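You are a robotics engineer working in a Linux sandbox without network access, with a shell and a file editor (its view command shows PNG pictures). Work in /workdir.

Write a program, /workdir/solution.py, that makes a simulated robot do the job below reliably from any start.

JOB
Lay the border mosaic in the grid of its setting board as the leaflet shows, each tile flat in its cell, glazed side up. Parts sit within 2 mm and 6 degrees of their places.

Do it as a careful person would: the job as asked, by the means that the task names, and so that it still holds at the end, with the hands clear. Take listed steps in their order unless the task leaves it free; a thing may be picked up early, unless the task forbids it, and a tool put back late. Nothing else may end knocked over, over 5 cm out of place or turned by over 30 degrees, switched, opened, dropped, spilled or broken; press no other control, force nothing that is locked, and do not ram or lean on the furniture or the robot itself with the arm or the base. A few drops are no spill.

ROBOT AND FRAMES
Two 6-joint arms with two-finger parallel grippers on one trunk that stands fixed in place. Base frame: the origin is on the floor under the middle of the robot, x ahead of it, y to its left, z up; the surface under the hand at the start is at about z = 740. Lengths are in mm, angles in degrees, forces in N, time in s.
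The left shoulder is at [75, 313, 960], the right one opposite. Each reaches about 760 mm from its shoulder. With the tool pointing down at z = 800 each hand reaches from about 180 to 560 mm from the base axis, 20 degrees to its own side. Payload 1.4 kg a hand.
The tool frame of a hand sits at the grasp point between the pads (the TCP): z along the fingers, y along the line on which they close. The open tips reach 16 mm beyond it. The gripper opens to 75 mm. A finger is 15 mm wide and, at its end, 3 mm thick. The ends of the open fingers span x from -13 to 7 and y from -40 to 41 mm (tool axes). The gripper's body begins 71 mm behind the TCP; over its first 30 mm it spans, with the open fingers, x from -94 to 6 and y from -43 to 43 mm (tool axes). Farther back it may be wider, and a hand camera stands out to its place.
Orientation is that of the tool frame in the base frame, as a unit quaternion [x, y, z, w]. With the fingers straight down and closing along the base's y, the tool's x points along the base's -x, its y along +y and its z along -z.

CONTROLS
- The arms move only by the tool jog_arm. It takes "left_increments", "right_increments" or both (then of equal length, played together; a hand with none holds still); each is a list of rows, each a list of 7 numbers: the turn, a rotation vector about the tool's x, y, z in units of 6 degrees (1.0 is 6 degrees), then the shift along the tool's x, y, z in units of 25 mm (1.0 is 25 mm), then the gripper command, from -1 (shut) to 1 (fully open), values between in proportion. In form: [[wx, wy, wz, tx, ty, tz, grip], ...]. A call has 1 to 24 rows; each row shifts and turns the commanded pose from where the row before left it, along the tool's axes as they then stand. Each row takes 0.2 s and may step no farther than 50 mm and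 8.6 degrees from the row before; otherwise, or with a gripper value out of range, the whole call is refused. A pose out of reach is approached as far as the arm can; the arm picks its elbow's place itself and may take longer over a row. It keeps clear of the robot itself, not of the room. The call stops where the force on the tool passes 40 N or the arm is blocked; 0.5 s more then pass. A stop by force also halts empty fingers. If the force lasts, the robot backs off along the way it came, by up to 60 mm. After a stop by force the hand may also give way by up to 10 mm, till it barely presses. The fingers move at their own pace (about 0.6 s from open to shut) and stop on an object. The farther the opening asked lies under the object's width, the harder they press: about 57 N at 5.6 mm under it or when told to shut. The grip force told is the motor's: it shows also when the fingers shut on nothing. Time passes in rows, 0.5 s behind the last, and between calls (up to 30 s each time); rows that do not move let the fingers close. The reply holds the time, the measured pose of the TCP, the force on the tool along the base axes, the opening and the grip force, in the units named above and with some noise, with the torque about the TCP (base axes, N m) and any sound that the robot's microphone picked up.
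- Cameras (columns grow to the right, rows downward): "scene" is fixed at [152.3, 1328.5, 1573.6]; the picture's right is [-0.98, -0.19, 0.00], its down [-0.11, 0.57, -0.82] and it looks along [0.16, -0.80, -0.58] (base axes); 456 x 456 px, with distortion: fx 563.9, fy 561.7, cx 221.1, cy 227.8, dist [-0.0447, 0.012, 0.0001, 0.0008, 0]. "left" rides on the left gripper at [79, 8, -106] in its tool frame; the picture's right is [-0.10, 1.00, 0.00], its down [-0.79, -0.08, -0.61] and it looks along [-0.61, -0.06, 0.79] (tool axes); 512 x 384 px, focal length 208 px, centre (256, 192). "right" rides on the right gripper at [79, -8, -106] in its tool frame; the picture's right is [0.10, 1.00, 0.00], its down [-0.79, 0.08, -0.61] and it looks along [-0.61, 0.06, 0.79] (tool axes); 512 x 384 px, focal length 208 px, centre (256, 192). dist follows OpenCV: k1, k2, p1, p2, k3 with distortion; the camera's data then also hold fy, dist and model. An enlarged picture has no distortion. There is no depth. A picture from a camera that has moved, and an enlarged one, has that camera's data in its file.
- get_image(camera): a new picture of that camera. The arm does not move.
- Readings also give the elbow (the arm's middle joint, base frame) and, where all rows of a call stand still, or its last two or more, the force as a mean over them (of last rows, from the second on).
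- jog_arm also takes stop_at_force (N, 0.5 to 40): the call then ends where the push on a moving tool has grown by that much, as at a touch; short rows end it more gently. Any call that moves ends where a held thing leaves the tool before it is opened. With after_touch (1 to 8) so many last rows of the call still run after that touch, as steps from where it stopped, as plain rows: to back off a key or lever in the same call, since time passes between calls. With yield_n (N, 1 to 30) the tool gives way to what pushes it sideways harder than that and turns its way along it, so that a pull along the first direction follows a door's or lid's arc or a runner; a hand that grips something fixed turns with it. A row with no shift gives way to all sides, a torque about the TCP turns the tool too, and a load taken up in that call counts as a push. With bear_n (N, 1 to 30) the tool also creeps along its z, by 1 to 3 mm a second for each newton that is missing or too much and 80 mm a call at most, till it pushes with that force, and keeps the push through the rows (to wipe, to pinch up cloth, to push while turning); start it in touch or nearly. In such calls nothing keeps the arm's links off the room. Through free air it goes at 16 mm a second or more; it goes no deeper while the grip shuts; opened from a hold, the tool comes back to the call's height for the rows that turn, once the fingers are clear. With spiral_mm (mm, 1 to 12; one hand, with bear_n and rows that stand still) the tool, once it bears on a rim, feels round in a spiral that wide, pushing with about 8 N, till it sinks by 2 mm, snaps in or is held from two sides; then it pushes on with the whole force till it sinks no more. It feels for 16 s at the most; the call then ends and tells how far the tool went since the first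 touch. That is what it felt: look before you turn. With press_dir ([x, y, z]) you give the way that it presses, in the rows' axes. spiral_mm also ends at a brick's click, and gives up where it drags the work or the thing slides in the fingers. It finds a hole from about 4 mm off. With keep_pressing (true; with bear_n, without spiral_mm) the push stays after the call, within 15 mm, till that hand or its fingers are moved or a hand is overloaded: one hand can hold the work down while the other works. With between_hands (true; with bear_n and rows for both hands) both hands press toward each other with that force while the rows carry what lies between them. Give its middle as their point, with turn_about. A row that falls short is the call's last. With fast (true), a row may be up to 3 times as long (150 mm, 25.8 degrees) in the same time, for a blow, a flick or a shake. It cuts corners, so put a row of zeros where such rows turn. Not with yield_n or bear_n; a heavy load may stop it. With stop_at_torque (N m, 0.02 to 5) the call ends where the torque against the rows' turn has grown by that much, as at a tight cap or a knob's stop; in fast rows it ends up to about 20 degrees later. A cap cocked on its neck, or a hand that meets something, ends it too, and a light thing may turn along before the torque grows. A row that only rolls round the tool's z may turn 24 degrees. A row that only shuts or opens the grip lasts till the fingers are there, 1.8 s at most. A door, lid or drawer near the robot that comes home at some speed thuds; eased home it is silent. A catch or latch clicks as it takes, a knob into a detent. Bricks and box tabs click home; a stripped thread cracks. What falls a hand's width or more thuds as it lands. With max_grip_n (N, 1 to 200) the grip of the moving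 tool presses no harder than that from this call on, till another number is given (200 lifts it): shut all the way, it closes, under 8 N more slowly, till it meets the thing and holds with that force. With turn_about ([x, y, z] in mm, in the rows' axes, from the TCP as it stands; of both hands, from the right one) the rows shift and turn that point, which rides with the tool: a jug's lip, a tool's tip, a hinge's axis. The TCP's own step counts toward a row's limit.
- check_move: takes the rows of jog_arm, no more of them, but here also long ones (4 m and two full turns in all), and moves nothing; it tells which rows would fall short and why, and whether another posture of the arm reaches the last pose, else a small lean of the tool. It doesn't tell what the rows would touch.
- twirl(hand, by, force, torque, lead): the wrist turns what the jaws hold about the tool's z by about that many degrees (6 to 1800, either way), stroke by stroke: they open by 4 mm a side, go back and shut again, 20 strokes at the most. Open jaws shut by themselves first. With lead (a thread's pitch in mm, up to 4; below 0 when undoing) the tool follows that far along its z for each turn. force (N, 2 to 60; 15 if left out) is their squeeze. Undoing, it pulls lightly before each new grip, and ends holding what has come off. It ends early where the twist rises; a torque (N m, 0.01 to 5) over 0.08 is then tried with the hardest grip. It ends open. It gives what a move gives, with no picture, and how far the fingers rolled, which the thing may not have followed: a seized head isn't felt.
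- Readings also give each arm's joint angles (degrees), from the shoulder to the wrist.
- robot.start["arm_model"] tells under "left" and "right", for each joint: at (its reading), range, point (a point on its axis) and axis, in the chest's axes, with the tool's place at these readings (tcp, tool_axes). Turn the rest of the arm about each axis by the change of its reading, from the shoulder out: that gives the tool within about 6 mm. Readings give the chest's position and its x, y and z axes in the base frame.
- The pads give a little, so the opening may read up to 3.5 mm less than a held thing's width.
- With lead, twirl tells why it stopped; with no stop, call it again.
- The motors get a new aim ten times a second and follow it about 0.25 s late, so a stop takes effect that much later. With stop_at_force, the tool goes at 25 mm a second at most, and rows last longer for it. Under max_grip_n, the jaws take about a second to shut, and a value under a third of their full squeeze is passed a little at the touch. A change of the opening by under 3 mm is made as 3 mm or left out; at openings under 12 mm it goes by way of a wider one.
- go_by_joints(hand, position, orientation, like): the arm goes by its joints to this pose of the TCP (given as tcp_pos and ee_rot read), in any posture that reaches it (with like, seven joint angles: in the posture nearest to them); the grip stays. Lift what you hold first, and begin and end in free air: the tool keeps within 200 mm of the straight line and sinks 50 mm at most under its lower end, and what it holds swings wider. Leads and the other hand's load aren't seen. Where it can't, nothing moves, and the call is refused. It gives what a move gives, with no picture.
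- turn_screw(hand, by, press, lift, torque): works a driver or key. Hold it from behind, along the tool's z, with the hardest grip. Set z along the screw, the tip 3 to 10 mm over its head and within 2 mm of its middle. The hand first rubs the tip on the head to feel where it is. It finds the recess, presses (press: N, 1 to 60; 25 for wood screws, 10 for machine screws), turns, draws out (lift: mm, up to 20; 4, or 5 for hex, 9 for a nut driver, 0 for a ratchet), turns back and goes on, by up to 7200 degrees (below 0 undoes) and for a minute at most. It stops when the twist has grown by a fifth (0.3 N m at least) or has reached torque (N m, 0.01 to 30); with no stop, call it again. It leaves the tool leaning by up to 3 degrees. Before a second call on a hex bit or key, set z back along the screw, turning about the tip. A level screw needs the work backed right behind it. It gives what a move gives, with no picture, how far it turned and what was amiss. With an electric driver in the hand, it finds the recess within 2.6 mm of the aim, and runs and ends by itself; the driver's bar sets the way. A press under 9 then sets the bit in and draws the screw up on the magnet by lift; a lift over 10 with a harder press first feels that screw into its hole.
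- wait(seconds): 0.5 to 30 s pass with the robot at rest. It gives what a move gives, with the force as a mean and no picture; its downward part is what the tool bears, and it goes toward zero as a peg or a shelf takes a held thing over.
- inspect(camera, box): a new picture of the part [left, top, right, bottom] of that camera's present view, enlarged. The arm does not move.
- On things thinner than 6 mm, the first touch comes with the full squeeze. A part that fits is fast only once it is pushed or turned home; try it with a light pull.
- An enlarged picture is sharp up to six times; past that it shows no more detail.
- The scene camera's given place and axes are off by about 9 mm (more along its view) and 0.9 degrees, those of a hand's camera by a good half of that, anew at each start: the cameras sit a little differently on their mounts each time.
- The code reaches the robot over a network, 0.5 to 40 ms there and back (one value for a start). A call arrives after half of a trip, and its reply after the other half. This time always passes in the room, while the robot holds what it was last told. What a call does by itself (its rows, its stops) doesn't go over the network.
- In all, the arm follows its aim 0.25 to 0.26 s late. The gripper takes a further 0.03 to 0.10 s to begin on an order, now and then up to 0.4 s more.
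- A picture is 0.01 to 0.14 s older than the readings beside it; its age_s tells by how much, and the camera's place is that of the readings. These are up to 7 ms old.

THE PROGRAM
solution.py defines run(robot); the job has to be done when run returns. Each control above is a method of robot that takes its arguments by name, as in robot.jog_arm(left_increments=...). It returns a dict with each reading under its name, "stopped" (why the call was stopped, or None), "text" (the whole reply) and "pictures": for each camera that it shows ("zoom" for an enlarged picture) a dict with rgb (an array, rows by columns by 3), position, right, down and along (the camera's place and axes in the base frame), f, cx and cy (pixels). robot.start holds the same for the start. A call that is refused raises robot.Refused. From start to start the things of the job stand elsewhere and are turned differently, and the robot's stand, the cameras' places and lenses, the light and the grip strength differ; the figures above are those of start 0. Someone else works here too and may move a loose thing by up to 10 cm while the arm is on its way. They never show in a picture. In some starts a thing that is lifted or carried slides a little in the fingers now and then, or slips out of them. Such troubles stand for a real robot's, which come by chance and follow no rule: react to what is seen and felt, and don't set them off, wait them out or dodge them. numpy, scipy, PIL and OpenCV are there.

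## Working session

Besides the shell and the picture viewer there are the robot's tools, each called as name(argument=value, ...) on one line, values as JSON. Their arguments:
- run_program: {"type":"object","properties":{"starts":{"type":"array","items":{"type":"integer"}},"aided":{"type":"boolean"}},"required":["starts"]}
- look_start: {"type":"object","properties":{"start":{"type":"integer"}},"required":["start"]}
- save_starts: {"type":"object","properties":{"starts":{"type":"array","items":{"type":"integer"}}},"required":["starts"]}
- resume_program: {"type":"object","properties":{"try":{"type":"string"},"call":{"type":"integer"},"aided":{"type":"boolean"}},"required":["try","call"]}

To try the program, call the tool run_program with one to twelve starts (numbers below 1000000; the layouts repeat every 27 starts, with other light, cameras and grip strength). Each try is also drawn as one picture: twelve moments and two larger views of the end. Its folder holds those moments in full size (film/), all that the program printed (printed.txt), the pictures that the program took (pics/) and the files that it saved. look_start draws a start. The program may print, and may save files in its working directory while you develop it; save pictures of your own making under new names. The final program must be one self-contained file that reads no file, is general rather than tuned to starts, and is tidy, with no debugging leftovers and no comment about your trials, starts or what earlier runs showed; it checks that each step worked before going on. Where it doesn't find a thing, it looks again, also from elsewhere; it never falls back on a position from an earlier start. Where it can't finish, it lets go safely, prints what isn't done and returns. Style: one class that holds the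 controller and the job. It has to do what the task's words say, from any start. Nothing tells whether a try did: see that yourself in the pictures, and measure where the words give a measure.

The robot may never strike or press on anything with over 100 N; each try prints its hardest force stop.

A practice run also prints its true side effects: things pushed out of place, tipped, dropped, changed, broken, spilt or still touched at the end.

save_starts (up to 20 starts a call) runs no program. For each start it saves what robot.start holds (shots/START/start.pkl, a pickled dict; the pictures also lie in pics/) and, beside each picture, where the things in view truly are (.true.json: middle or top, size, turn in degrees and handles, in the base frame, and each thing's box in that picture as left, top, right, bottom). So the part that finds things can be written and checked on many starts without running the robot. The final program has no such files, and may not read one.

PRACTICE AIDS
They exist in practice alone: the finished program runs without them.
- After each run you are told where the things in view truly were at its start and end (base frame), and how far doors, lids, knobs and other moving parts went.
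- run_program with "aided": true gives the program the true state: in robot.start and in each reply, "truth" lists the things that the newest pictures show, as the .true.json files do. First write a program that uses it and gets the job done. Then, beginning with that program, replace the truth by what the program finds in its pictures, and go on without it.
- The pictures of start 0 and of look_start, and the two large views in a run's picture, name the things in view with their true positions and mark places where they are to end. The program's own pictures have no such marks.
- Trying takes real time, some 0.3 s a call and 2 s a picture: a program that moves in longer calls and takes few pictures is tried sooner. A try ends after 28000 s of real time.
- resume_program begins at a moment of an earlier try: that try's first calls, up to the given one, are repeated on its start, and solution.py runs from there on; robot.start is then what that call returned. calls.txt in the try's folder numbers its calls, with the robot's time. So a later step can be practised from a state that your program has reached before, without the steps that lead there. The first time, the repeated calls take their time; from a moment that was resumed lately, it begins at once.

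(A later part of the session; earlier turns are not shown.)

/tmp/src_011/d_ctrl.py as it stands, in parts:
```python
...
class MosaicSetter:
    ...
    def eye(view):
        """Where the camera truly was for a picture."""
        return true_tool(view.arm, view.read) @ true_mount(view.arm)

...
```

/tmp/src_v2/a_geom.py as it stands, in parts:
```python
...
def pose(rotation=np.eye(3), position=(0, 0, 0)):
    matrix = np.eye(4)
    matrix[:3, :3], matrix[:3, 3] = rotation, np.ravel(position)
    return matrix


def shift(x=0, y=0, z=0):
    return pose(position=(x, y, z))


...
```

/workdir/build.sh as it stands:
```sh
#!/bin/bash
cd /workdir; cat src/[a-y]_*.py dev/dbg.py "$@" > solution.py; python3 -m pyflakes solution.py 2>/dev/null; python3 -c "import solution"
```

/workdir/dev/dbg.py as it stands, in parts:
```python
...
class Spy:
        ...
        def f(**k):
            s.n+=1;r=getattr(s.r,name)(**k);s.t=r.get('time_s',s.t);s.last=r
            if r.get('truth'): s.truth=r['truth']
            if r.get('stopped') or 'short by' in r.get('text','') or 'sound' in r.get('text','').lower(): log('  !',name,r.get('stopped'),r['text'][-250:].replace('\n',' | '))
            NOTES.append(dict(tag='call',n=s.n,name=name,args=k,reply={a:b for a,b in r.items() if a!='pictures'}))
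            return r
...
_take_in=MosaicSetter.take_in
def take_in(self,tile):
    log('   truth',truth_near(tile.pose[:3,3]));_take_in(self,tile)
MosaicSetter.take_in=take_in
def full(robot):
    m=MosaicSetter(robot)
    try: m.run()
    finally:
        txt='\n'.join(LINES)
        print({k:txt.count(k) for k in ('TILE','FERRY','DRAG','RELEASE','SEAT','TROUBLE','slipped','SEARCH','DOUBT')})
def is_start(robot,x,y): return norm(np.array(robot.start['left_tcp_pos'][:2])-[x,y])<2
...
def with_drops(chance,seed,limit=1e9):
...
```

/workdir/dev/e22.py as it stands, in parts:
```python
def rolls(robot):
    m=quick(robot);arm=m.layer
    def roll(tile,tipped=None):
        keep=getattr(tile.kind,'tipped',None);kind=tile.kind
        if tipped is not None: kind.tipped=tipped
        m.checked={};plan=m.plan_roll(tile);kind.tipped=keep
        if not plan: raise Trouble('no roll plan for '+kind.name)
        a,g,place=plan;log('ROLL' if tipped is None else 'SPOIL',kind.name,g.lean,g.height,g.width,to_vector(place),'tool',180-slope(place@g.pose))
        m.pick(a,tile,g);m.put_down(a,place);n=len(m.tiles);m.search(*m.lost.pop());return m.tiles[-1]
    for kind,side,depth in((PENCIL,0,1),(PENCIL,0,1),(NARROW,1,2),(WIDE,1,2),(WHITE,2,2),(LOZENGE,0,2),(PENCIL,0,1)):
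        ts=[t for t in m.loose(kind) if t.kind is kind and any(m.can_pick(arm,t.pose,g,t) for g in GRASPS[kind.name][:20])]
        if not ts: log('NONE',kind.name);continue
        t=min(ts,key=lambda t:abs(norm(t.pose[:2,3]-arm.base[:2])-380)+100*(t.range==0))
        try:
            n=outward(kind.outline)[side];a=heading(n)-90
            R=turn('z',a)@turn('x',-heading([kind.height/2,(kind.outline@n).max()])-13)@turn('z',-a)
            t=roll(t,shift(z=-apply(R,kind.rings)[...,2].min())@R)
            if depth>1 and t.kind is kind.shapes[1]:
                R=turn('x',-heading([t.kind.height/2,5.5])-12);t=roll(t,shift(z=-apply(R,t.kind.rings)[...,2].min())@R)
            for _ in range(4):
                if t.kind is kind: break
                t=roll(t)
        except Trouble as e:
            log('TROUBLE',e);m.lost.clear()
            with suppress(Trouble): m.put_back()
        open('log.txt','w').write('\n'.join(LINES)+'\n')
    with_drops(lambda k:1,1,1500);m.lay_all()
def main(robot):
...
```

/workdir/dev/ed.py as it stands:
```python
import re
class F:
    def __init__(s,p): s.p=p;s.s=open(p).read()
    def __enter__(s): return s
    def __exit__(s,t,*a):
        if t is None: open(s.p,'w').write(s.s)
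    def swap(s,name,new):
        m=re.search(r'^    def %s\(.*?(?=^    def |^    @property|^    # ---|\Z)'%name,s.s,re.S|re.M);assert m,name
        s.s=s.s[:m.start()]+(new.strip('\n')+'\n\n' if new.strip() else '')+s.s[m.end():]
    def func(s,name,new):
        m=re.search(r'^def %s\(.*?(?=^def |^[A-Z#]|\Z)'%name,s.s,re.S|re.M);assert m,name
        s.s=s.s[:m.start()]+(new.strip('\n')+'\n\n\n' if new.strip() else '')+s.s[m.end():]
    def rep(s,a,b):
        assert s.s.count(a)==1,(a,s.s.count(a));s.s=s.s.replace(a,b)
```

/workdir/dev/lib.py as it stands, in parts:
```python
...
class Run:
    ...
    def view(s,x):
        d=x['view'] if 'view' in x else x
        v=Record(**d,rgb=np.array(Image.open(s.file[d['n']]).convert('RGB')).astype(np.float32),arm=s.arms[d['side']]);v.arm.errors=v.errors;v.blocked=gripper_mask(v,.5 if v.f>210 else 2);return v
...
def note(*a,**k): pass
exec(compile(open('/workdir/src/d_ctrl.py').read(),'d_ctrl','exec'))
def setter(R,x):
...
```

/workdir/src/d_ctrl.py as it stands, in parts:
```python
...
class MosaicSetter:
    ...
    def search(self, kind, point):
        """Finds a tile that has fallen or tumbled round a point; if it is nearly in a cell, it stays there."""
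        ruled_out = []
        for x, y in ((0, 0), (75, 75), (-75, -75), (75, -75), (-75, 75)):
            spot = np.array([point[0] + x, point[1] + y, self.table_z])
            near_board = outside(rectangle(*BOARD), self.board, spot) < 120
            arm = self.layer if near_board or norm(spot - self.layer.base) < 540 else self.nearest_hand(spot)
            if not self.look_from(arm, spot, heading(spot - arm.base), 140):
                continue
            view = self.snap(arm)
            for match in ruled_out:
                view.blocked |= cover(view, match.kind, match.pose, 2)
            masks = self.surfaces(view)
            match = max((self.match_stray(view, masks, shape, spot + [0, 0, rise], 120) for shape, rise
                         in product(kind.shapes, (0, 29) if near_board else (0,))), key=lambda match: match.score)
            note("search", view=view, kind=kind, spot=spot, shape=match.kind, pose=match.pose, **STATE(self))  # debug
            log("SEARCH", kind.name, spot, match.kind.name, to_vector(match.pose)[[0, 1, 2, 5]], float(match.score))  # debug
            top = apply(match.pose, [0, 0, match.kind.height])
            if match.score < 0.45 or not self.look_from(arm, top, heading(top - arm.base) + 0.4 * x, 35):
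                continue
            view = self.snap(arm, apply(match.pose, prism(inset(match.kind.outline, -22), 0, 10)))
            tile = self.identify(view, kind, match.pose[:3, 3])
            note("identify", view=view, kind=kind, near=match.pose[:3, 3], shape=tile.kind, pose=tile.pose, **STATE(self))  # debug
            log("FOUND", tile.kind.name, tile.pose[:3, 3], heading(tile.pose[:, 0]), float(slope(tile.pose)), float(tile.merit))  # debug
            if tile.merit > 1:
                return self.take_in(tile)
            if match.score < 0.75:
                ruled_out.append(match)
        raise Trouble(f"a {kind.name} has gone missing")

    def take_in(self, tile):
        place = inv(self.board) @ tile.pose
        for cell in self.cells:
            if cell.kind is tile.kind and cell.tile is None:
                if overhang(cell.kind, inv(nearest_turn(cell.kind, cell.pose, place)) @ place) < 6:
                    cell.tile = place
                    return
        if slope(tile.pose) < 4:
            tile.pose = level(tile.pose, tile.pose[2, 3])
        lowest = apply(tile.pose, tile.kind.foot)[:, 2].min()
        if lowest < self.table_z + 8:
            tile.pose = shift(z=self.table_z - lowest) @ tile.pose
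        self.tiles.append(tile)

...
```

```bash
cd /workdir; cp -r src /tmp/src_v3; cat > /tmp/p.py <<'EOF'
exec(open('dev/ed.py').read())
with F('src/d_ctrl.py') as f:
    f.rep("""            if tile.merit > 1:
                return self.take_in(tile)""","""            if tile.merit > 1.05:
                return self.take_in(tile, view.eye[:3, 3])""")
    f.rep("""    def take_in(self, tile):
""","""    def take_in(self, tile, eye):
        \"\"\"Files a stray that was seen from the point eye: at a cell, or as a loose tile.\"\"\"
""")
    f.rep("""            tile.pose = shift(z=self.table_z - lowest) @ tile.pose
        self.tiles.append(tile)""","""            ray = tile.pose[:3, 3] - eye
            tile.pose = shift(*ray * (self.table_z - lowest) / ray[2]) @ tile.pose
        self.tiles.append(tile)""")
with F('dev/dbg.py') as f:
    f.rep("def take_in(self,tile):","def take_in(self,tile,eye):")
    f.rep("_take_in(self,tile)\n","_take_in(self,tile,eye)\n")
s=open('dev/e22.py').read()
s=s[:s.index("    with_drops(lambda k:1")]+'''def late(robot):
    with_drops(lambda k:{'lozenge':0,'white corner':0.1,'yellow corner':0.3}.get(k.name,0.7),2,3000);full(robot)
def main(robot):
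    (rolls if is_start(robot,233.1,497.1) else late)(robot)
'''
open('dev/e23.py','w').write(s)
EOF
python3 /tmp/p.py; ./build.sh dev/e23.py
```

```text
(no output)
```

run_program(starts=[12,0,4], aided=true)

```text
start 12: the program ran to its end; ended at 2904 s after 2286 calls; force stops 2, the hardest at 49 N; side effects: none; picture: runs/023_start12/film.png
truly, at the start (base frame, mm): wide bar tile middle [350.0, 182.0, 745.0], turned 6.0 degrees; lozenge tile middle [686.0, -117.0, 745.0], turned -9.0 degrees; narrow bar tile middle [551.0, 556.0, 745.0], turned 169.0 degrees; narrow bar tile middle [421.0, -192.0, 745.0], turned -165.0 degrees; corner tile middle [358.0, -182.0, 745.0], turned 48.0 degrees; corner tile middle [462.0, -328.0, 745.0], turned 64.0 degrees; corner tile middle [470.0, 361.0, 745.0], turned -130.0 degrees; corner tile middle [694.0, 380.0, 745.0], turned 6.0 degrees; pencil tile middle [569.0, -99.0, 747.0], turned -93.0 degrees; pencil tile middle [576.0, 85.0, 747.0], turned -73.0 degrees; wide bar tile middle [530.0, 460.0, 745.0], turned -2.0 degrees; lozenge tile middle [729.0, 463.0, 745.0], turned 101.0 degrees; narrow bar tile middle [509.0, -100.0, 745.0], turned -56.0 degrees; narrow bar tile middle [487.0, -221.0, 745.0], turned -138.0 degrees; corner tile middle [368.0, 562.0, 745.0], turned 24.0 degrees; corner tile middle [348.0, 397.0, 745.0], turned -148.0 degrees
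truly, at the end (base frame, mm): wide bar tile middle [455.0, 278.0, 767.0], turned 90.0 degrees; lozenge tile middle [456.0, 226.0, 767.0], turned 90.0 degrees; corner tile middle [441.0, 65.0, 767.0], turned 90.0 degrees; corner tile middle [440.0, 104.0, 767.0], turned 90.0 degrees; pencil tile middle [456.0, -405.0, 747.0], turned -96.0 degrees; pencil tile middle [498.0, 80.0, 769.0], turned -90.0 degrees; lozenge tile middle [458.0, 85.0, 767.0], turned -90.0 degrees; narrow bar tile middle [458.0, 18.0, 767.0], turned -89.0 degrees; narrow bar tile middle [458.0, 38.0, 767.0], turned -89.0 degrees; corner tile middle [475.0, 66.0, 767.0], turned -90.0 degrees; pencil tile middle [515.0, 261.0, 772.0], turned 160.0 degrees; mosaic setting board middle [457.0, 150.0, 753.0], turned -90.0 degrees
Not done, as not every pencil could be laid. Still to be laid: pencil, pencil.
{'TILE': 69, 'FERRY': 11, 'DRAG': 31, 'RELEASE': 18, 'SEAT': 11, 'TROUBLE': 21, 'slipped': 15, 'SEARCH': 40, 'DOUBT': 0}
calls 2286 sim 2903.6 real 3711 cpu 285

start 0: the program ran to its end; ended at 648 s after 458 calls; force stops 0; side effects: none; picture: runs/023_start0/film.png
truly, at the start (base frame, mm): wide bar tile middle [304.0, -132.0, 745.0], turned 87.0 degrees; lozenge tile middle [479.0, -101.0, 745.0], turned -88.0 degrees; narrow bar tile middle [426.0, 580.0, 745.0], turned -11.0 degrees; narrow bar tile middle [502.0, 66.0, 745.0], turned -178.0 degrees; corner tile middle [402.0, -4.0, 745.0], turned 153.0 degrees; corner tile middle [542.0, -12.0, 745.0], turned 125.0 degrees; corner tile middle [308.0, 497.0, 745.0], turned -77.0 degrees; corner tile middle [427.0, 662.0, 745.0], turned -29.0 degrees; pencil tile middle [235.0, 115.0, 747.0], turned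 118.0 degrees; pencil tile middle [467.0, 144.0, 747.0], turned -88.0 degrees; wide bar tile middle [335.0, 662.0, 745.0], turned -96.0 degrees; lozenge tile middle [657.0, 494.0, 745.0], turned -165.0 degrees; narrow bar tile middle [233.0, -39.0, 745.0], turned -52.0 degrees; narrow bar tile middle [390.0, -138.0, 745.0], turned 100.0 degrees; corner tile middle [507.0, 548.0, 745.0], turned 48.0 degrees; corner tile middle [559.0, 473.0, 745.0], turned 52.0 degrees
truly, at the end (base frame, mm): wide bar tile middle [302.0, -135.0, 745.0], turned 83.0 degrees; lozenge tile middle [479.0, -101.0, 745.0], turned -88.0 degrees; narrow bar tile middle [426.0, 580.0, 745.0], turned -11.0 degrees; narrow bar tile middle [502.0, 66.0, 745.0], turned -178.0 degrees; corner tile middle [352.0, -5.0, 757.0], turned 175.0 degrees; corner tile middle [542.0, -12.0, 745.0], turned 125.0 degrees; corner tile middle [324.0, 518.0, 745.0], turned -69.0 degrees; corner tile middle [427.0, 662.0, 745.0], turned -29.0 degrees; pencil tile middle [235.0, 115.0, 747.0], turned 118.0 degrees; pencil tile middle [408.0, 486.0, 747.0], turned -149.0 degrees; wide bar tile middle [230.0, 569.0, 745.0], turned -66.0 degrees; lozenge tile middle [657.0, 494.0, 745.0], turned -165.0 degrees; narrow bar tile middle [233.0, -39.0, 745.0], turned -52.0 degrees; narrow bar tile middle [390.0, -138.0, 745.0], turned 100.0 degrees; corner tile middle [507.0, 548.0, 745.0], turned 48.0 degrees; corner tile middle [559.0, 473.0, 745.0], turned 52.0 degrees
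calls 458 sim 647.6 real 755 cpu 67

start 4: the program ran to its end; ended at 1740 s after 1359 calls; force stops 0; side effects: none; picture: runs/023_start4/film.png
truly, at the start (base frame, mm): wide bar tile middle [556.0, -240.0, 745.0], turned 125.0 degrees; lozenge tile middle [534.0, -109.0, 745.0], turned -65.0 degrees; narrow bar tile middle [572.0, 396.0, 745.0], turned 166.0 degrees; narrow bar tile middle [606.0, -353.0, 745.0], turned 13.0 degrees; corner tile middle [293.0, -145.0, 745.0], turned 86.0 degrees; corner tile middle [260.0, -331.0, 745.0], turned 96.0 degrees; corner tile middle [304.0, 371.0, 745.0], turned -112.0 degrees; corner tile middle [230.0, 463.0, 745.0], turned -129.0 degrees; pencil tile middle [514.0, 222.0, 747.0], turned -63.0 degrees; pencil tile middle [221.0, 76.0, 747.0], turned 67.0 degrees; wide bar tile middle [225.0, 559.0, 745.0], turned -99.0 degrees; lozenge tile middle [349.0, 452.0, 745.0], turned 77.0 degrees; narrow bar tile middle [440.0, -219.0, 745.0], turned 108.0 degrees; narrow bar tile middle [401.0, -332.0, 745.0], turned 22.0 degrees; corner tile middle [431.0, 397.0, 745.0], turned 73.0 degrees; corner tile middle [217.0, 195.0, 745.0], turned 105.0 degrees
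truly, at the end (base frame, mm): wide bar tile middle [556.0, -240.0, 745.0], turned 125.0 degrees; lozenge tile middle [358.0, 34.0, 767.0], turned -90.0 degrees; narrow bar tile middle [572.0, 396.0, 745.0], turned 166.0 degrees; narrow bar tile middle [606.0, -353.0, 745.0], turned 13.0 degrees; corner tile middle [341.0, 157.0, 767.0], turned 90.0 degrees; corner tile middle [363.0, -332.0, 745.0], turned 72.0 degrees; corner tile middle [304.0, 371.0, 745.0], turned -112.0 degrees; corner tile middle [230.0, 463.0, 745.0], turned -129.0 degrees; pencil tile middle [514.0, 222.0, 747.0], turned -63.0 degrees; pencil tile middle [221.0, 76.0, 747.0], turned 67.0 degrees; wide bar tile middle [225.0, 559.0, 745.0], turned -99.0 degrees; lozenge tile middle [358.0, 176.0, 767.0], turned -90.0 degrees; narrow bar tile middle [440.0, -219.0, 745.0], turned 108.0 degrees; narrow bar tile middle [401.0, -332.0, 745.0], turned 22.0 degrees; corner tile middle [375.0, 196.0, 767.0], turned -90.0 degrees; corner tile middle [341.0, 15.0, 767.0], turned 89.0 degrees
Not done, as not every white corner could be laid. Still to be laid: white corner, yellow corner, yellow corner, yellow corner, yellow corner, wide bar, wide bar, narrow bar, narrow bar, narrow bar, narrow bar, pencil, pencil, pencil, pencil.
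{'TILE': 46, 'FERRY': 0, 'DRAG': 63, 'RELEASE': 5, 'SEAT': 1, 'TROUBLE': 2, 'slipped': 1, 'SEARCH': 2, 'DOUBT': 0}
calls 1359 sim 1740.4 real 2006 cpu 118
```

```bash
cd /workdir; grep -v "line up\|ribs \|rub to\|load\|check_move\|touch\|hypo\|match\|locate" runs/023_start4/log.txt | cut -c1-190 | head -90
```

```text
  51   58.9 calibrated [ -0.93   1.     0.18   0.19  -0.94  -5.08  -0.17  -1.94 -10.08  -0.45   0.06   0.39  -0.11  -1.17] [ 0.67  1.1  -0.63  2.31 -3.66  2.25 -1.82  2.05  1.63 -0.07  0.12 
  90  107.7 survey [2, 4, 3, 2, 4, 4]
  93  112.1 TILE lozenge [349.73 448.74 742.57  77.61] (3.5, 0, 36)
 101  118.9    gripped 35.10 of 36.02 [ 0.21  0.15  0.42 -0.08 -0.13  0.29]
 147  152.3    RELEASE 5 [ 0.49 -0.06  5.22  0.37 -0.22 -0.11]
 159  162.9 LAID lozenge [-0.4   0.08 -0.94  0.29  0.38 -0.23] [-1.09 -0.78 -0.79 -1.1 ] 0.55
 164  171.9 TILE lozenge [ 529.12 -118.36  742.57  116.41] None
 164  171.9 DRAG right 0.00 [-38.64 -10.35   0.  ]
 177  194.3 TILE lozenge [ 477.56 -127.39  742.57  111.56] None
 177  194.3 DRAG right 0.00 [-38.64  10.35   0.  ]
 191  217.2 TILE lozenge [ 431.54 -116.68  742.57  111.56] None
 191  217.2 DRAG right 0.00 [40.  0.  0.]
 205  239.8 TILE lozenge [ 471.27 -113.12  742.57  111.56] None
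 205  239.8 DRAG right 0.00 [-38.64 -10.35   0.  ]
 218  261.5 TILE lozenge [ 422.76 -124.4   742.57  111.56] None
 218  261.5 DRAG right 0.00 [40.  0.  0.]
 231  282.7 DRAG right 0.00 [-40.   0.   0.]
 244  303.6 DRAG right 0.00 [40.  0.  0.]
 257  323.9 DRAG right 0.00 [-40.   0.   0.]
 271  349.4 DRAG right 0.00 [40.  0.  0.]
 288  376.9 TILE lozenge [ 447.82 -121.36  742.57  106.71] None
 288  376.9 DRAG right 0.00 [-40.   0.   0.]
 302  402.9 DRAG right 0.00 [40.  0.  0.]
 320  430.8 TILE lozenge [ 442.43 -120.26  742.57  106.71] None
 320  430.8 DRAG right 0.00 [40.  0.  0.]
 333  452.2 TILE lozenge [ 481.76 -117.65  742.57  106.71] None
 333  452.2 DRAG right 0.00 [-40.   0.   0.]
 346  473.9 DRAG right 0.00 [40.  0.  0.]
 359  494.6 DRAG right 0.00 [-38.64 -10.35   0.  ]
 372  515.4 DRAG right 0.00 [40.  0.  0.]
 385  535.7 DRAG right 0.00 [-40.   0.   0.]
 399  561.3 DRAG right 0.00 [40.  0.  0.]
 413  586.5 TILE lozenge [ 453.31 -119.92  742.57  101.86] None
 413  586.5 DRAG right 0.00 [-40.   0.   0.]
 427  613.1 TILE lozenge [ 404.44 -120.97  742.57  101.86] (3.5, 20, 36)
 438  621.6    gripped 52.10 of 36.02 [-1.73 -0.81 -1.59  0.16 -0.39 -0.08]
 440  623.4 TROUBLE Trouble the lozenge wasn't gripped by its sides
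 444  628.2 SEARCH lozenge [ 406.43 -122.1   742.57] lozenge [ 403.61 -120.85  742.57  101.86] 0.90
 447  632.0 FOUND lozenge [ 404.27 -123.81  742.42] 102.37 0.65 1.28
 447  632.0    truth ('lozenge tile', [413.0, -115.0, 745.0], -77.0, 0, [740.0, 751.0])
 447  632.0 TILE lozenge [ 404.2  -123.7   742.57  102.37] (3.5, 20, 36)
 457  642.2    gripped 35.10 of 36.02 [ 1.33  0.03  0.11 -0.07  0.16  0.14]
 493  666.5    RELEASE 3 [-0.24  0.38  5.74 -0.13  0.    0.14]
 504  676.8 LAID lozenge [ 1.45  1.87  1.17  4.03 -5.85  0.15] [ 3.43  3.34 -1.09 -1.  ] 0.50
 505  678.4    SEAT [-0.98 -2.72  0.  ] [1.49 1.88 0.  ]
 521  699.3 LAID lozenge [-0.63 -0.28 -0.91 -0.1  -0.15  0.06] [-0.85 -0.96 -0.97 -0.86] 0.57
 525  704.7 TILE white corner [ 427.92  388.08  742.57 -107.12] (3.5, 0, 30)
 535  712.3    gripped 29.40 of 30.50 [-0.01 -0.21  0.34 -0.02 -0.16  0.04]
 570  737.7    RELEASE 3 [ 0.03  0.28  5.46  0.02  0.01 -0.03]
 580  746.2 LAID white corner [ 0.13 -0.36 -0.76  0.05  0.5  -0.11] [-0.75 -0.59 -0.88 -0.86] 0.59
 586  751.4 TILE white corner [ 279.42 -154.47  742.57  -95.08] (3.5, 10, 30)
 594  757.7    gripped 29.40 of 30.50 [-0.58  0.21 -0.38 -0.35 -0.2   0.08]
 597  762.8 DROP white corner [338.89  66.79 803.77] in board [ 27.7  -13.47  39.2 ]
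 597  762.8 TROUBLE Trouble a white corner slipped out of the fingers
 600  766.0 SEARCH white corner [338.89  66.79 742.57] white corner [322.87   0.7  768.57 -89.06] 0.88
 603  768.9 FOUND white corner [322.51  -0.65 767.  ] -88.87 0.68 1.50
 603  768.9    truth ('corner tile', [332.0, 9.0, 771.0], 92.0, 0, [766.0, 777.0])
 603  768.9 TILE white corner [322.51  -0.65 767.   -88.87] (3.5, 0, 30)
 613  778.0    gripped 29.70 of 30.50 [ 0.04  0.76 -0.11  0.11  0.09  0.11]
 629  789.3    RELEASE 0 [ 0.12  0.3   5.03 -0.18 -0.07  0.04]
 639  797.8 LAID white corner [-0.3   0.13 -0.86 -0.02  0.06  0.24] [-0.87 -0.84 -0.87 -0.89] 0.62
 643  801.5 TILE white corner [210.44 187.07 742.57 -77.02] None
 645  801.5 DRAG left 20.00 [ 34.64 -20.     0.  ]
 661  825.3 TILE white corner [244.47 169.98 742.57 -83.04] (3.5, 0, 30)
 671  833.8    gripped 29.70 of 30.50 [-0.18 -0.16  0.58 -0.17 -0.02 -0.1 ]
 689  846.4    RELEASE 1 [-0.59 -0.33  5.86  0.12 -0.31 -0.15]
 699  854.9 LAID white corner [-0.13 -0.26 -0.95 -0.14 -0.03 -0.57] [-0.99 -0.93 -0.91 -0.98] 0.62
 704  862.3 TILE white corner [ 250.12 -341.47  742.57  -83.04] None
 767  862.3 DRAG right 0.00 [ 55.   -95.26   0.  ]
 780  886.5 TILE white corner [ 300.03 -422.64  742.57  -89.06] None
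 781  886.5 DRAG right 0.00 [40.  0.  0.]
 793  906.4 TILE white corner [ 333.15 -420.83  742.57  -89.06] None
 793  906.4 DRAG right 0.00 [40.  0.  0.]
 807  927.9 TILE white corner [ 368.26 -420.57  742.57  -89.06] None
 807  927.9 DRAG right 0.00 [-38.64  10.35   0.  ]
 820  948.8 TILE white corner [ 324.01 -407.83  742.57  -95.08] None
 820  948.8 DRAG right 0.00 [40.  0.  0.]
 833  969.5 TILE white corner [ 360.73 -406.92  742.57  -95.08] None
 833  969.5 DRAG right 0.00 [-10.35  38.64   0.  ]
 846  990.5 TILE white corner [ 354.64 -368.06  742.57  -95.08] None
 846  990.5 DRAG right 0.00 [-28.28 -28.28   0.  ]
 859 1011.2 TILE white corner [ 325.52 -399.37  742.57  -95.08] None
 859 1011.2 DRAG right 0.00 [40.  0.  0.]
 871 1030.2 TILE white corner [ 356.36 -398.33  742.57  -95.08] None
 871 1030.2 DRAG right 0.00 [-10.35  38.64   0.  ]
 884 1051.2 TILE white corner [ 348.11 -358.22  742.57 -101.1 ] None
 884 1051.2 DRAG right 0.00 [-20.   -34.64   0.  ]
 897 1071.9 DRAG right 0.00 [40.  0.  0.]
 910 1091.5 DRAG right 0.00 [-10.35  38.64   0.  ]
 923 1111.2 DRAG right 0.00 [-20.   -34.64   0.  ]
```

```bash
cd /workdir; grep -v "line up\|ribs \|rub to\|load\|check_move\|touch\|match\|locate" runs/023_start0/log.txt | cut -c1-190 | head -150
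```

```text
  63   69.7 SPOIL pencil 0 6.50 12.00 [ 256.85  559.07  746.2    34.76  -52.06 -103.06] tool 53.60
  73   82.0    gripped 11.00 of 12.00 [ 0.05  0.22 -0.13 -0.33 -0.07  0.27]
  82   98.3 SEARCH pencil [256.85 559.07 739.01] pencil [247.85 560.57 739.01  67.14] 0.89
  85  101.6       hypo pencil 0 0.92 0.77 0.61 4.53 1.43 [ 0.11 -1.13 -4.53  2.97  0.83  0.95]
  85  101.6       hypo pencil 0 0.92 0.77 0.61 4.53 1.43 [ 0.11 -1.13 -4.53  2.97  0.83  0.95]
  85  101.6       hypo pencil on its side 0 0.89 0.61 0.63 0.81 1.32 [-1.87  1.32 -0.81  5.49  0.31 -0.46]
  85  101.6       hypo pencil on its side 0 0.89 0.61 0.63 0.81 1.32 [-1.87  1.32 -0.81  5.49  0.31 -0.46]
  85  101.6       hypo pencil on its side 180 0.89 0.61 0.64 3.00 1.53 [-0.14  0.07 -3.   -3.23  1.45 -0.63]
  85  101.6       hypo pencil on its side 180 0.89 0.61 0.64 3.00 1.53 [-0.14  0.07 -3.   -3.23  1.45 -0.63]
  85  101.6       hypo pencil upside down 0 0.77 0.22 0.78 6.39 1.32 [-4.27  1.09  6.39 -2.77  1.65 -1.24]
  85  101.6       hypo pencil upside down 0 0.77 0.22 0.78 6.39 1.32 [-4.27  1.09  6.39 -2.77  1.65 -1.24]
  85  101.6 FOUND pencil on its side [247.74 558.97 736.01] 68.05 3.54 1.53
  85  101.6    truth ('corner tile', [308.0, 497.0, 745.0], -77.0, 0, [740.0, 751.0])
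  86  101.6 ROLL pencil on its side 0 6.50 14.00 [248.23 698.81 747.45  56.05 -27.31 -46.92] tool 60.40
  93  111.4    felt 7.52
  95  113.9    gripped 13.20 of 14.00 [-0.78 -0.02 -0.43  0.03 -0.09 -0.05]
 106  136.1 SEARCH pencil [248.23 698.81 739.01] pencil [257.23 706.31 739.01 125.61] 0.93
 109  139.5       hypo pencil 0 0.90 0.91 0.50 1.26 1.31 [-0.8  -0.11 -1.26 -8.1  -2.16 -0.67]
 109  139.5       hypo pencil 0 0.90 0.91 0.50 1.26 1.31 [-0.8  -0.11 -1.26 -8.1  -2.16 -0.67]
 109  139.5       hypo pencil on its side 0 0.85 0.57 0.57 1.07 1.43 [ 0.18 -0.65  1.07  2.16 -0.98 -1.  ]
 109  139.5       hypo pencil on its side 0 0.85 0.57 0.57 1.07 1.43 [ 0.18 -0.65  1.07  2.16 -0.98 -1.  ]
 109  139.5       hypo pencil on its side 180 0.85 0.57 0.58 4.93 1.25 [ 0.2   0.47 -4.93  3.42 -0.01 -0.67]
 109  139.5       hypo pencil on its side 180 0.85 0.57 0.58 4.93 1.25 [ 0.2   0.47 -4.93  3.42 -0.01 -0.67]
 109  139.5       hypo pencil upside down 0 0.73 0.25 0.60 5.37 1.16 [-2.91  1.69  5.37  0.25  0.08 -1.34]
 109  139.5       hypo pencil upside down 0 0.73 0.25 0.60 5.37 1.16 [-2.91  1.69  5.37  0.25  0.08 -1.34]
 109  139.5 FOUND pencil on its side [256.82 707.26 740.08] -53.90 2.37 1.43
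 109  139.5    truth ('wide bar tile', [335.0, 662.0, 745.0], -96.0, 0, [740.0, 751.0])
 109  139.5 ROLL pencil on its side 0 6.50 14.00 [249.46 678.84 747.45  55.71 -28.33 -48.67] tool 60.40
 116  152.0    felt -1.37
 119  155.2    gripped 13.20 of 14.00 [ 0.03  0.33 -0.4   0.25 -0.14  0.01]
 129  173.2 SEARCH pencil [249.46 678.84 739.01] pencil [244.96 675.84 739.01 125.61] 0.92
 132  176.7       hypo pencil 0 0.92 0.83 0.70 0.48 1.52 [ 0.64  0.32 -0.48 -0.   -0.7  -0.23]
 132  176.7       hypo pencil 0 0.92 0.83 0.70 0.48 1.52 [ 0.64  0.32 -0.48 -0.   -0.7  -0.23]
 132  176.7       hypo pencil on its side 0 0.79 0.65 0.62 2.49 1.26 [-0.37  0.09 -2.49 -2.31  1.51  0.72]
 132  176.7       hypo pencil on its side 0 0.79 0.65 0.62 2.49 1.26 [-0.37  0.09 -2.49 -2.31  1.51  0.72]
 132  176.7       hypo pencil on its side 180 0.79 0.65 0.67 9.86 1.11 [ 0.92 -0.33 -9.86 10.18 -0.44  0.37]
 132  176.7       hypo pencil on its side 180 0.79 0.65 0.67 9.86 1.11 [ 0.92 -0.33 -9.86 10.18 -0.44  0.37]
 132  176.7       hypo pencil upside down 0 0.70 0.00 0.55 1.74 0.90 [ 1.62  0.64  1.74  5.46 -0.59 -0.27]
 132  176.7       hypo pencil upside down 0 0.70 0.00 0.55 1.74 0.90 [ 1.62  0.64  1.74  5.46 -0.59 -0.27]
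 132  176.7 FOUND pencil [244.32 676.18 738.53] 125.38 0.70 1.52
 132  176.7    truth ('wide bar tile', [335.0, 662.0, 745.0], -96.0, 0, [740.0, 751.0])
 132  176.7 SPOIL pencil 0 6.50 12.00 [236.89 557.84 746.2   42.65 -40.38 -79.94] tool 53.60
 148  194.9    gripped 11.00 of 12.00 [ 0.37 -0.19  0.34  0.23  0.13 -0.1 ]
 158  213.2 SEARCH pencil [236.89 557.84 739.01] pencil [232.39 566.84 739.01  93.13] 0.90
 161  216.6       hypo pencil 0 0.91 0.66 0.60 0.25 1.41 [ 1.05  2.77 -0.25 -0.63 -0.12  0.27]
 161  216.6       hypo pencil 0 0.91 0.66 0.60 0.25 1.41 [ 1.05  2.77 -0.25 -0.63 -0.12  0.27]
 161  216.6       hypo pencil on its side 0 0.85 0.57 0.68 0.85 1.35 [ 0.15  0.82 -0.85  5.55 -0.27  0.78]
 161  216.6       hypo pencil on its side 0 0.85 0.57 0.68 0.85 1.35 [ 0.15  0.82 -0.85  5.55 -0.27  0.78]
 161  216.6       hypo pencil on its side 180 0.85 0.57 0.64 4.92 1.51 [-0.53  0.58 -4.92  1.51  0.1   0.83]
 161  216.6       hypo pencil on its side 180 0.85 0.57 0.64 4.92 1.51 [-0.53  0.58 -4.92  1.51  0.1   0.83]
 161  216.6       hypo pencil upside down 0 0.76 0.28 0.82 4.09 1.43 [-3.21  2.03  4.09 -4.15  1.3  -0.06]
 161  216.6       hypo pencil upside down 0 0.76 0.28 0.82 4.09 1.43 [-3.21  2.03  4.09 -4.15  1.3  -0.06]
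 161  216.6 FOUND pencil on its side [231.84 567.79 734.09] 93.35 1.52 1.51
 161  216.6    truth ('pencil tile', [223.0, 562.0, 746.0], 93.0, 90, [740.0, 752.0])
 174  216.6 ROLL pencil on its side 30 6.50 14.00 [526.21 415.39 747.45  48.04 -45.31 -77.85] tool 64.67
 182  230.9    felt 1.49
 186  234.8    gripped 12.70 of 14.00 [ 0.18 -0.22 -0.37 -0.04  0.17  0.09]
 198  260.7 SEARCH pencil [526.21 415.39 739.01] pencil [537.92 417.38 739.01  90.96] 0.86
 201  265.5       hypo pencil 0 0.85 0.71 0.50 0.60 1.29 [ -0.6   -1.19  -0.6  -10.5   -0.11  -0.76]
 201  265.5       hypo pencil 0 0.85 0.71 0.50 0.60 1.29 [ -0.6   -1.19  -0.6  -10.5   -0.11  -0.76]
 201  265.5       hypo pencil on its side 0 0.82 0.37 0.56 0.87 1.34 [ 0.41 -0.35  0.87  3.53  0.05 -0.21]
 201  265.5       hypo pencil on its side 0 0.82 0.37 0.56 0.87 1.34 [ 0.41 -0.35  0.87  3.53  0.05 -0.21]
 201  265.5       hypo pencil on its side 180 0.82 0.37 0.60 2.59 1.18 [ 1.52  0.95 -2.59  4.69 -0.65  0.18]
 201  265.5       hypo pencil on its side 180 0.82 0.37 0.60 2.59 1.18 [ 1.52  0.95 -2.59  4.69 -0.65  0.18]
 201  265.5       hypo pencil upside down 0 0.73 0.28 0.60 4.61 1.19 [ 1.79  2.76  4.61  0.22  0.23 -0.97]
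 201  265.5       hypo pencil upside down 0 0.73 0.28 0.60 4.61 1.19 [ 1.79  2.76  4.61  0.22  0.23 -0.97]
 201  265.5 FOUND pencil on its side [539.07 416.96 739.88] -89.86 3.53 1.34
 201  265.5    truth ('pencil tile', [527.0, 409.0, 746.0], -90.0, 90, [740.0, 752.0])
 201  265.5 ROLL pencil on its side 10 6.50 14.00 [ 421.48  489.08  747.45   20.67  -76.78 -131.92] tool 60.89
 209  279.3    felt -1.03
 212  282.3    gripped 13.00 of 14.00 [-1.02 -0.31 -0.03  0.07 -0.02 -0.05]
 221  298.4 SEARCH pencil [421.48 489.08 739.01] pencil [416.98 493.58 739.01  30.32] 0.95
 224  302.6       hypo pencil 0 0.94 0.92 0.49 1.03 1.32 [ 0.72 -0.08 -1.03 -1.67  0.44 -1.17]
 224  302.6       hypo pencil 0 0.94 0.92 0.49 1.03 1.32 [ 0.72 -0.08 -1.03 -1.67  0.44 -1.17]
 224  302.6       hypo pencil on its side 0 0.82 0.77 0.58 8.26 1.11 [1.12 1.35 8.26 1.58 0.11 1.52]
 224  302.6       hypo pencil on its side 0 0.82 0.77 0.58 8.26 1.11 [1.12 1.35 8.26 1.58 0.11 1.52]
 224  302.6       hypo pencil on its side 180 0.82 0.77 0.63 9.00 1.13 [ 3.98 -1.76 -9.   -1.47 -0.97  1.59]
 224  302.6       hypo pencil on its side 180 0.82 0.77 0.63 9.00 1.13 [ 3.98 -1.76 -9.   -1.47 -0.97  1.59]
 224  302.6       hypo pencil upside down 0 0.66 0.00 0.63 5.34 0.96 [ 0.57  0.07 -5.34  0.89 -2.77  1.35]
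 224  302.6       hypo pencil upside down 0 0.66 0.00 0.63 5.34 0.96 [ 0.57  0.07 -5.34  0.89 -2.77  1.35]
 224  302.6 FOUND pencil [417.62 493.9  737.98] 31.31 1.72 1.32
 224  302.6    truth ('pencil tile', [408.0, 486.0, 747.0], -149.0, 0, [740.0, 754.0])
 225  302.6 TROUBLE no roll plan for narrow bar
 225  302.6 SPOIL wide bar 30 6.50 64.00 [236.89 557.84 753.12 -93.9   31.06 115.18] tool 48.38
 234  314.0    gripped 62.90 of 64.00 [ 0.16 -0.16  0.66  0.1   0.12 -0.01]
 243  330.7 SEARCH wide bar [236.89 557.84 739.01] wide bar on its side [229.39 563.84 739.01  55.44] 0.87
 246  333.3       hypo wide bar 0 0.49 0.36 0.13 0.06 0.67 [ 0.97 -1.47  0.06  1.82  1.24 -2.05]
 246  333.3       hypo wide bar 0 0.49 0.36 0.13 0.06 0.67 [ 0.97 -1.47  0.06  1.82  1.24 -2.05]
 246  333.3       hypo wide bar on its side 0 0.93 0.78 0.66 2.64 1.56 [ 1.51 -1.05 -2.64  0.07 -1.84 -2.03]
 246  333.3       hypo wide bar on its side 0 0.93 0.78 0.66 2.64 1.56 [ 1.51 -1.05 -2.64  0.07 -1.84 -2.03]
 246  333.3       hypo wide bar on its side 180 0.93 0.78 0.67 0.90 1.38 [-0.27  1.01 -0.9   0.11  0.2  -2.1 ]
 246  333.3       hypo wide bar on its side 180 0.93 0.78 0.67 0.90 1.38 [-0.27  1.01 -0.9   0.11  0.2  -2.1 ]
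 246  333.3       hypo wide bar upside down 0 0.42 0.13 0.16 0.22 0.47 [-0.12 -0.55 -0.22 -2.12 -2.14  4.03]
 246  333.3       hypo wide bar upside down 0 0.42 0.13 0.16 0.22 0.47 [-0.12 -0.55 -0.22 -2.12 -2.14  4.03]
 246  333.3 FOUND wide bar on its side [229.61 564.49 736.36] 53.40 1.84 1.56
 246  333.3    truth ('wide bar tile', [221.0, 557.0, 752.0], 143.0, 90, [740.0, 764.0])
 247  333.3 SPOIL wide bar on its side 0 18.50 64.00 [236.89 557.84 744.31 -33.9  -17.05  51.52] tool 36.62
 255  343.4    gripped 62.90 of 64.00 [-0.1   0.2  -0.13 -0.28  0.11  0.04]
 264  357.7 SEARCH wide bar [236.89 557.84 739.01] wide bar upside down [227.89 566.84 739.01  52.67] 0.98
 267  360.3       hypo wide bar 0 0.74 0.00 0.56 1.54 0.93 [ 0.67 -0.31 -1.54 -0.62 -0.5  -0.59]
 267  360.3       hypo wide bar 0 0.74 0.00 0.56 1.54 0.93 [ 0.67 -0.31 -1.54 -0.62 -0.5  -0.59]
 267  360.3       hypo wide bar on its side 0 0.43 0.00 0.20 1.14 0.49 [ 1.8   0.39 -1.14  0.36 -0.66 -1.51]
 267  360.3       hypo wide bar on its side 0 0.43 0.00 0.20 1.14 0.49 [ 1.8   0.39 -1.14  0.36 -0.66 -1.51]
 267  360.3       hypo wide bar on its side 180 0.43 0.00 0.18 3.41 0.48 [-0.43 -0.46 -3.41 -1.    1.03 -1.54]
 267  360.3       hypo wide bar on its side 180 0.43 0.00 0.18 3.41 0.48 [-0.43 -0.46 -3.41 -1.    1.03 -1.54]
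 267  360.3       hypo wide bar upside down 0 0.99 0.99 0.75 2.13 1.61 [ 0.27  0.67 -2.13  0.42 -0.48  1.56]
 267  360.3       hypo wide bar upside down 0 0.99 0.99 0.75 2.13 1.61 [ 0.27  0.67 -2.13  0.42 -0.48  1.56]
 267  360.3 FOUND wide bar upside down [226.02 567.46 736.88] 54.23 0.64 1.61
 267  360.3    truth ('wide bar tile', [218.0, 560.0, 745.0], 143.0, 180, [740.0, 751.0])
 269  360.3 ROLL wide bar upside down 30 5.50 64.00 [ 215.7   576.57  752.84  -21.18   98.68 -125.45] tool 46.38
 275  369.1    gripped 62.90 of 64.00 [-0.41 -0.32  0.17 -0.18 -0.01 -0.06]
 287  393.7 SEARCH wide bar [215.7  576.57 739.01] wide bar upside down [215.7  584.07 739.01  26.33] 0.96
 290  396.2       hypo wide bar 0 0.73 0.00 0.65 1.42 1.02 [ 1.25 -0.39 -1.42 -0.49 -1.61 -0.01]
 290  396.2       hypo wide bar 0 0.73 0.00 0.65 1.42 1.02 [ 1.25 -0.39 -1.42 -0.49 -1.61 -0.01]
 290  396.2       hypo wide bar on its side 0 0.49 0.00 0.10 2.02 0.39 [-0.49 -1.33 -2.02  2.57  1.85 -0.66]
 290  396.2       hypo wide bar on its side 0 0.49 0.00 0.10 2.02 0.39 [-0.49 -1.33 -2.02  2.57  1.85 -0.66]
 290  396.2       hypo wide bar on its side 180 0.49 0.00 0.13 1.85 0.46 [-2.41 -1.03  1.85  0.93  1.37 -0.73]
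 290  396.2       hypo wide bar on its side 180 0.49 0.00 0.13 1.85 0.46 [-2.41 -1.03  1.85  0.93  1.37 -0.73]
 290  396.2       hypo wide bar upside down 0 0.97 0.98 0.76 2.53 1.60 [-0.07 -0.14 -2.53  0.19 -0.86  2.15]
 290  396.2       hypo wide bar upside down 0 0.97 0.98 0.76 2.53 1.60 [-0.07 -0.14 -2.53  0.19 -0.86  2.15]
 290  396.2 FOUND wide bar upside down [214.18 585.42 736.48] 24.09 0.88 1.60
 290  396.2    truth ('wide bar tile', [206.0, 578.0, 745.0], -66.0, 180, [740.0, 751.0])
 291  396.2 ROLL wide bar upside down 30 5.50 64.00 [ 235.66  577.8   752.84  -21.08   98.75 -125.55] tool 46.38
 297  404.2    gripped 62.90 of 64.00 [-0.42 -0.44  0.76  0.21 -0.07 -0.17]
 306  421.3 SEARCH wide bar [235.66 577.8  739.01] wide bar on its side [ 238.66  568.8   739.01 -156.73] 0.89
 309  423.9       hypo wide bar 0 0.50 0.36 0.31 0.64 0.85 [ 3.28  0.05 -0.64 -1.07  3.91 -4.1 ]
 309  423.9       hypo wide bar 0 0.50 0.36 0.31 0.64 0.85 [ 3.28  0.05 -0.64 -1.07  3.91 -4.1 ]
 309  423.9       hypo wide bar on its side 0 0.89 0.60 0.65 0.72 1.54 [ 0.14 -0.3  -0.72 -1.42 -0.42  1.34]
 309  423.9       hypo wide bar on its side 0 0.89 0.60 0.65 0.72 1.54 [ 0.14 -0.3  -0.72 -1.42 -0.42  1.34]
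 309  423.9       hypo wide bar on its side 180 0.89 0.60 0.56 1.31 1.25 [-0.38  0.28 -1.31 -0.01  0.66  1.31]
 309  423.9       hypo wide bar on its side 180 0.89 0.60 0.56 1.31 1.25 [-0.38  0.28 -1.31 -0.01  0.66  1.31]
 309  423.9       hypo wide bar upside down 0 0.46 0.19 0.16 0.17 0.54 [-0.92  0.96 -0.17  1.95 -1.99  0.12]
 309  423.9       hypo wide bar upside down 0 0.46 0.19 0.16 0.17 0.54 [-0.92  0.96 -0.17  1.95 -1.99  0.12]
 309  423.9 FOUND wide bar on its side [240.4  568.58 738.29] 24.44 1.48 1.54
 309  423.9    truth ('wide bar tile', [231.0, 562.0, 752.0], 60.0, 90, [740.0, 764.0])
 311  423.9 ROLL wide bar on its side 0 18.50 64.00 [235.66 577.8  744.57  35.07   7.6   23.64] tool 35.62
 320  439.3    felt 3.13
 324  443.2    gripped 62.90 of 64.00 [-0.15 -0.81  0.13  0.13 -0.08  0.03]
 335  462.6 SEARCH wide bar [235.66 577.8  739.01] wide bar [238.66 576.3  739.01 114.12] 0.96
 338  465.2       hypo wide bar 0 1.00 0.99 0.77 0.54 1.63 [ 0.06 -0.89  0.54 -1.52 -3.99 -0.09]
 338  465.2       hypo wide bar 0 1.00 0.99 0.77 0.54 1.63 [ 0.06 -0.89  0.54 -1.52 -3.99 -0.09]
 338  465.2       hypo wide bar on its side 0 0.62 0.91 0.13 0.64 0.68 [-0.39 -0.68 -0.64 -0.96  0.27  0.37]
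 338  465.2       hypo wide bar on its side 0 0.62 0.91 0.13 0.64 0.68 [-0.39 -0.68 -0.64 -0.96  0.27  0.37]
 338  465.2       hypo wide bar on its side 180 0.62 0.91 0.14 1.88 0.69 [ 0.77 -0.64 -1.88  1.77 -0.94  0.52]
 338  465.2       hypo wide bar on its side 180 0.62 0.91 0.14 1.88 0.69 [ 0.77 -0.64 -1.88  1.77 -0.94  0.52]
 338  465.2       hypo wide bar upside down 0 0.73 0.00 0.89 3.67 1.25 [ 0.15  0.91 -3.67 -0.54 -0.87 -2.23]
 338  465.2       hypo wide bar upside down 0 0.73 0.00 0.89 3.67 1.25 [ 0.15  0.91 -3.67 -0.54 -0.87 -2.23]
 338  465.2 FOUND wide bar [239.45 575.22 739.55] 114.08 4.27 1.63
 338  465.2    truth ('wide bar tile', [230.0, 569.0, 745.0], -66.0, 0, [740.0, 751.0])
 338  465.2 SPOIL white corner 40 6.50 30.50 [389.93  26.26 753.34  79.41  46.92 -96.78] tool 38.74
```

```bash
cd /workdir; cat dev/lib.py; ls dev; grep -v "line up\|ribs \|rub to\|load\|check_move\|touch\|match\|locate\|hypo" runs/023_start0/log.txt | cut -c1-190 | tail -22
```

```text
import glob,pickle,json,time,sys
for f in sorted(glob.glob('/workdir/src/[a-c]_*.py')): exec(compile(open(f).read(),f,'exec'))
np.set_printoptions(precision=2,suppress=True,linewidth=200)
def mkview(c): return Record(rgb=c['rgb'].astype(np.float32),f=c['f'],centre=np.array([c['cx'],c['cy']]),read=camera_pose(c))
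from PIL import Image
class Run:
    def __init__(s,name):
        s.dir=glob.glob(f'/workdir/runs/{name}')[0];d=pickle.load(open(s.dir+'/notes.pkl','rb'));s.start=d['start'];s.notes=d['notes']
        fs=sorted([f for f in glob.glob(s.dir+'/pics/*.png') if not f.split('/')[-1].startswith('000')],key=lambda f:int(f.split('/')[-1].split('_')[0]))
        s.file=dict(zip([x['n'] for x in s.notes if x['tag']=='call' and x['name'] in('get_image','inspect')],fs))
        s.arms={k:make_arm(s.start,k) for k in('left','right')}
    def get(s,*tags): return [x for x in s.notes if x['tag'] in tags]
    def view(s,x):
        d=x['view'] if 'view' in x else x
        v=Record(**d,rgb=np.array(Image.open(s.file[d['n']]).convert('RGB')).astype(np.float32),arm=s.arms[d['side']]);v.arm.errors=v.errors;v.blocked=gripper_mask(v,.5 if v.f>210 else 2);return v
def bright(rgb,k=1):
    im=(255*(np.clip(rgb,0,255)/255)**.7).astype(np.uint8)
    return im if k==1 else cv2.resize(im,None,fx=k,fy=k,interpolation=cv2.INTER_CUBIC if k>1 else cv2.INTER_AREA)
def grid(ims,cols,out='/workdir/pics/z.png'):
    h=max(i.shape[0] for i in ims);w=max(i.shape[1] for i in ims);W=np.zeros((h*((len(ims)+cols-1)//cols),w*cols,3),np.uint8)
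    for k,i in enumerate(ims): W[k//cols*h:k//cols*h+i.shape[0],k%cols*w:k%cols*w+i.shape[1]]=i
    Image.fromarray(W).save(out)
def label(im,t,y=14): cv2.putText(im,str(t),(3,y),0,.5,(255,255,0),1,cv2.LINE_AA);return im
def draw_tile(im,v,kind,seen,k=1,col=(255,0,0)):
    P,D,H=tile_edges(kind,v,seen)
    for p,d,h in zip(P,D,H):
        a,b=(project(v,apply(seen,[p-d*h*.5,p+d*h*.5]))*k-.5)*16
        cv2.line(im,tuple(int(x) for x in a),tuple(int(x) for x in b),col,1,cv2.LINE_AA,4)
    return im
PAL=dict(table=(0,110,0),board=(120,100,100),rib=(255,100,0),white=(255,255,255),yellow=(255,255,0),blue=(0,80,255),grey=(0,255,255),black=(0,0,0))
def paint(m):
    im=np.full(m['table'].shape+(3,),(255,0,255),np.uint8)
    for k in m: im[m[k]]=PAL.get(k,(150,75,0))
    return im
K={s.name:s for k in KINDS for s in k.shapes}
_view=Run.view
def _v(s,x):
    d=x['view'] if 'view' in x else x
    if len(d['errors'])==12: d['errors']=np.r_[d['errors'],0,0]
    v=_view(s,x);v.blocked=v.blocked|silhouette(v,TRUNK_POINTS);return v
Run.view=_v
def log(*a): pass
def note(*a,**k): pass
exec(compile(open('/workdir/src/d_ctrl.py').read(),'d_ctrl','exec'))
def setter(R,x):
    m=MosaicSetter(Record(start=R.start));m.arms=[R.arms['left'],R.arms['right']];m.hands=m.arms[:];m.layer=m.arms[0]
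    m.board,m.map,m.relief=x['board'],x['map'],x['relief'].astype(float)
    for c,t in zip(m.cells,x['cells']): c.tile=t
    m.tiles=[Record(kind=K[k],pose=p,range=300) for k,p in x['tiles']]
    for a,c in zip(m.arms,x['colours']): a.table_colour=c
    return m
base.py
boardfit0.py
calfit.py
dbg.py
e10.py
e11.py
e12.py
e13.py
e14.py
e15.py
e16.py
e17.py
e21.py
e22.py
e23.py
e9.py
ed.py
full.py
kin.py
lash.py
lib.py
micro.py
sheet.py
t1.py
t10.py
t11.py
t12.py
t13.py
t14.py
t15.py
t16.py
t17.py
t18.py
t19.py
t2.py
t20.py
t21.py
t22.py
t23.py
t24.py
t25.py
t26.py
t27.py
t28.py
t29.py
t3.py
t4.py
t5.py
t6.py
t7.py
t8.py
t9.py
vis0.py
 374  513.2 SPOIL pencil 0 6.50 12.00 [534.84 275.66 746.2   41.99 -41.52 -82.2 ] tool 53.60
 385  524.7    gripped 11.00 of 12.00 [-0.02  0.2   0.04  0.15 -0.01 -0.19]
 396  546.0 SEARCH pencil [534.84 275.66 739.01] pencil on its side [538.6  273.8  739.01 -87.49] 0.89
 399  551.1 FOUND pencil on its side [539.71 273.07 737.67] -88.09 7.81 1.35
 399  551.1    truth ('corner tile', [559.0, 473.0, 745.0], 52.0, 0, [740.0, 751.0])
 399  551.1 ROLL pencil on its side 0 6.50 14.00 [ 534.84  275.66  747.45   21.71  -75.94 -130.47] tool 60.40
 406  564.6    felt 0.05
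 408  566.9    gripped 13.70 of 14.00 [-0.81 -0.37 -0.22  0.33 -0.24 -0.05]
 419  587.6 SEARCH pencil [534.84 275.66 739.01] pencil on its side [ 540.76  269.9   739.01 -148.04] 0.92
 422  592.9 FOUND pencil on its side [539.4  269.57 735.68] 30.92 0.08 1.48
 422  592.9    truth ('corner tile', [559.0, 473.0, 745.0], 52.0, 0, [740.0, 751.0])
 423  592.9 ROLL pencil on its side 0 6.50 14.00 [412.35 -12.43 747.45  54.76 -31.03 -53.31] tool 60.40
 429  603.7    felt 7.05
 433  607.6    gripped 13.20 of 14.00 [-0.18  0.92  0.14 -0.44 -0.11  0.17]
 442  624.6 SEARCH pencil [412.35 -12.43 739.01] pencil [412.35 -16.93 739.01 121.28] 0.95
 445  629.9 FOUND pencil on its side [415.5  -18.75 739.23] -59.00 4.08 1.51
 445  629.9    truth ('corner tile', [352.0, -5.0, 757.0], 175.0, 90, [740.0, 774.0])
 445  629.9 ROLL pencil on its side 0 6.50 14.00 [ 432.32  -11.2   747.45   21.18  -76.37 -131.21] tool 60.40
 452  641.6    felt -0.74
 457  646.2    gripped 12.20 of 14.00 [-1.25  0.07 -2.4  -0.3  -0.66  0.09]
 458  647.6   ! jog_arm stopped in row 2 (left hand): the held thing left the tool; the commanded pose is now the measured one ow a turn about the tool's z of: [100.0, -130.0] | chest positi
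 458  647.6 TROUBLE a pencil on its side slipped out of the fingers
```

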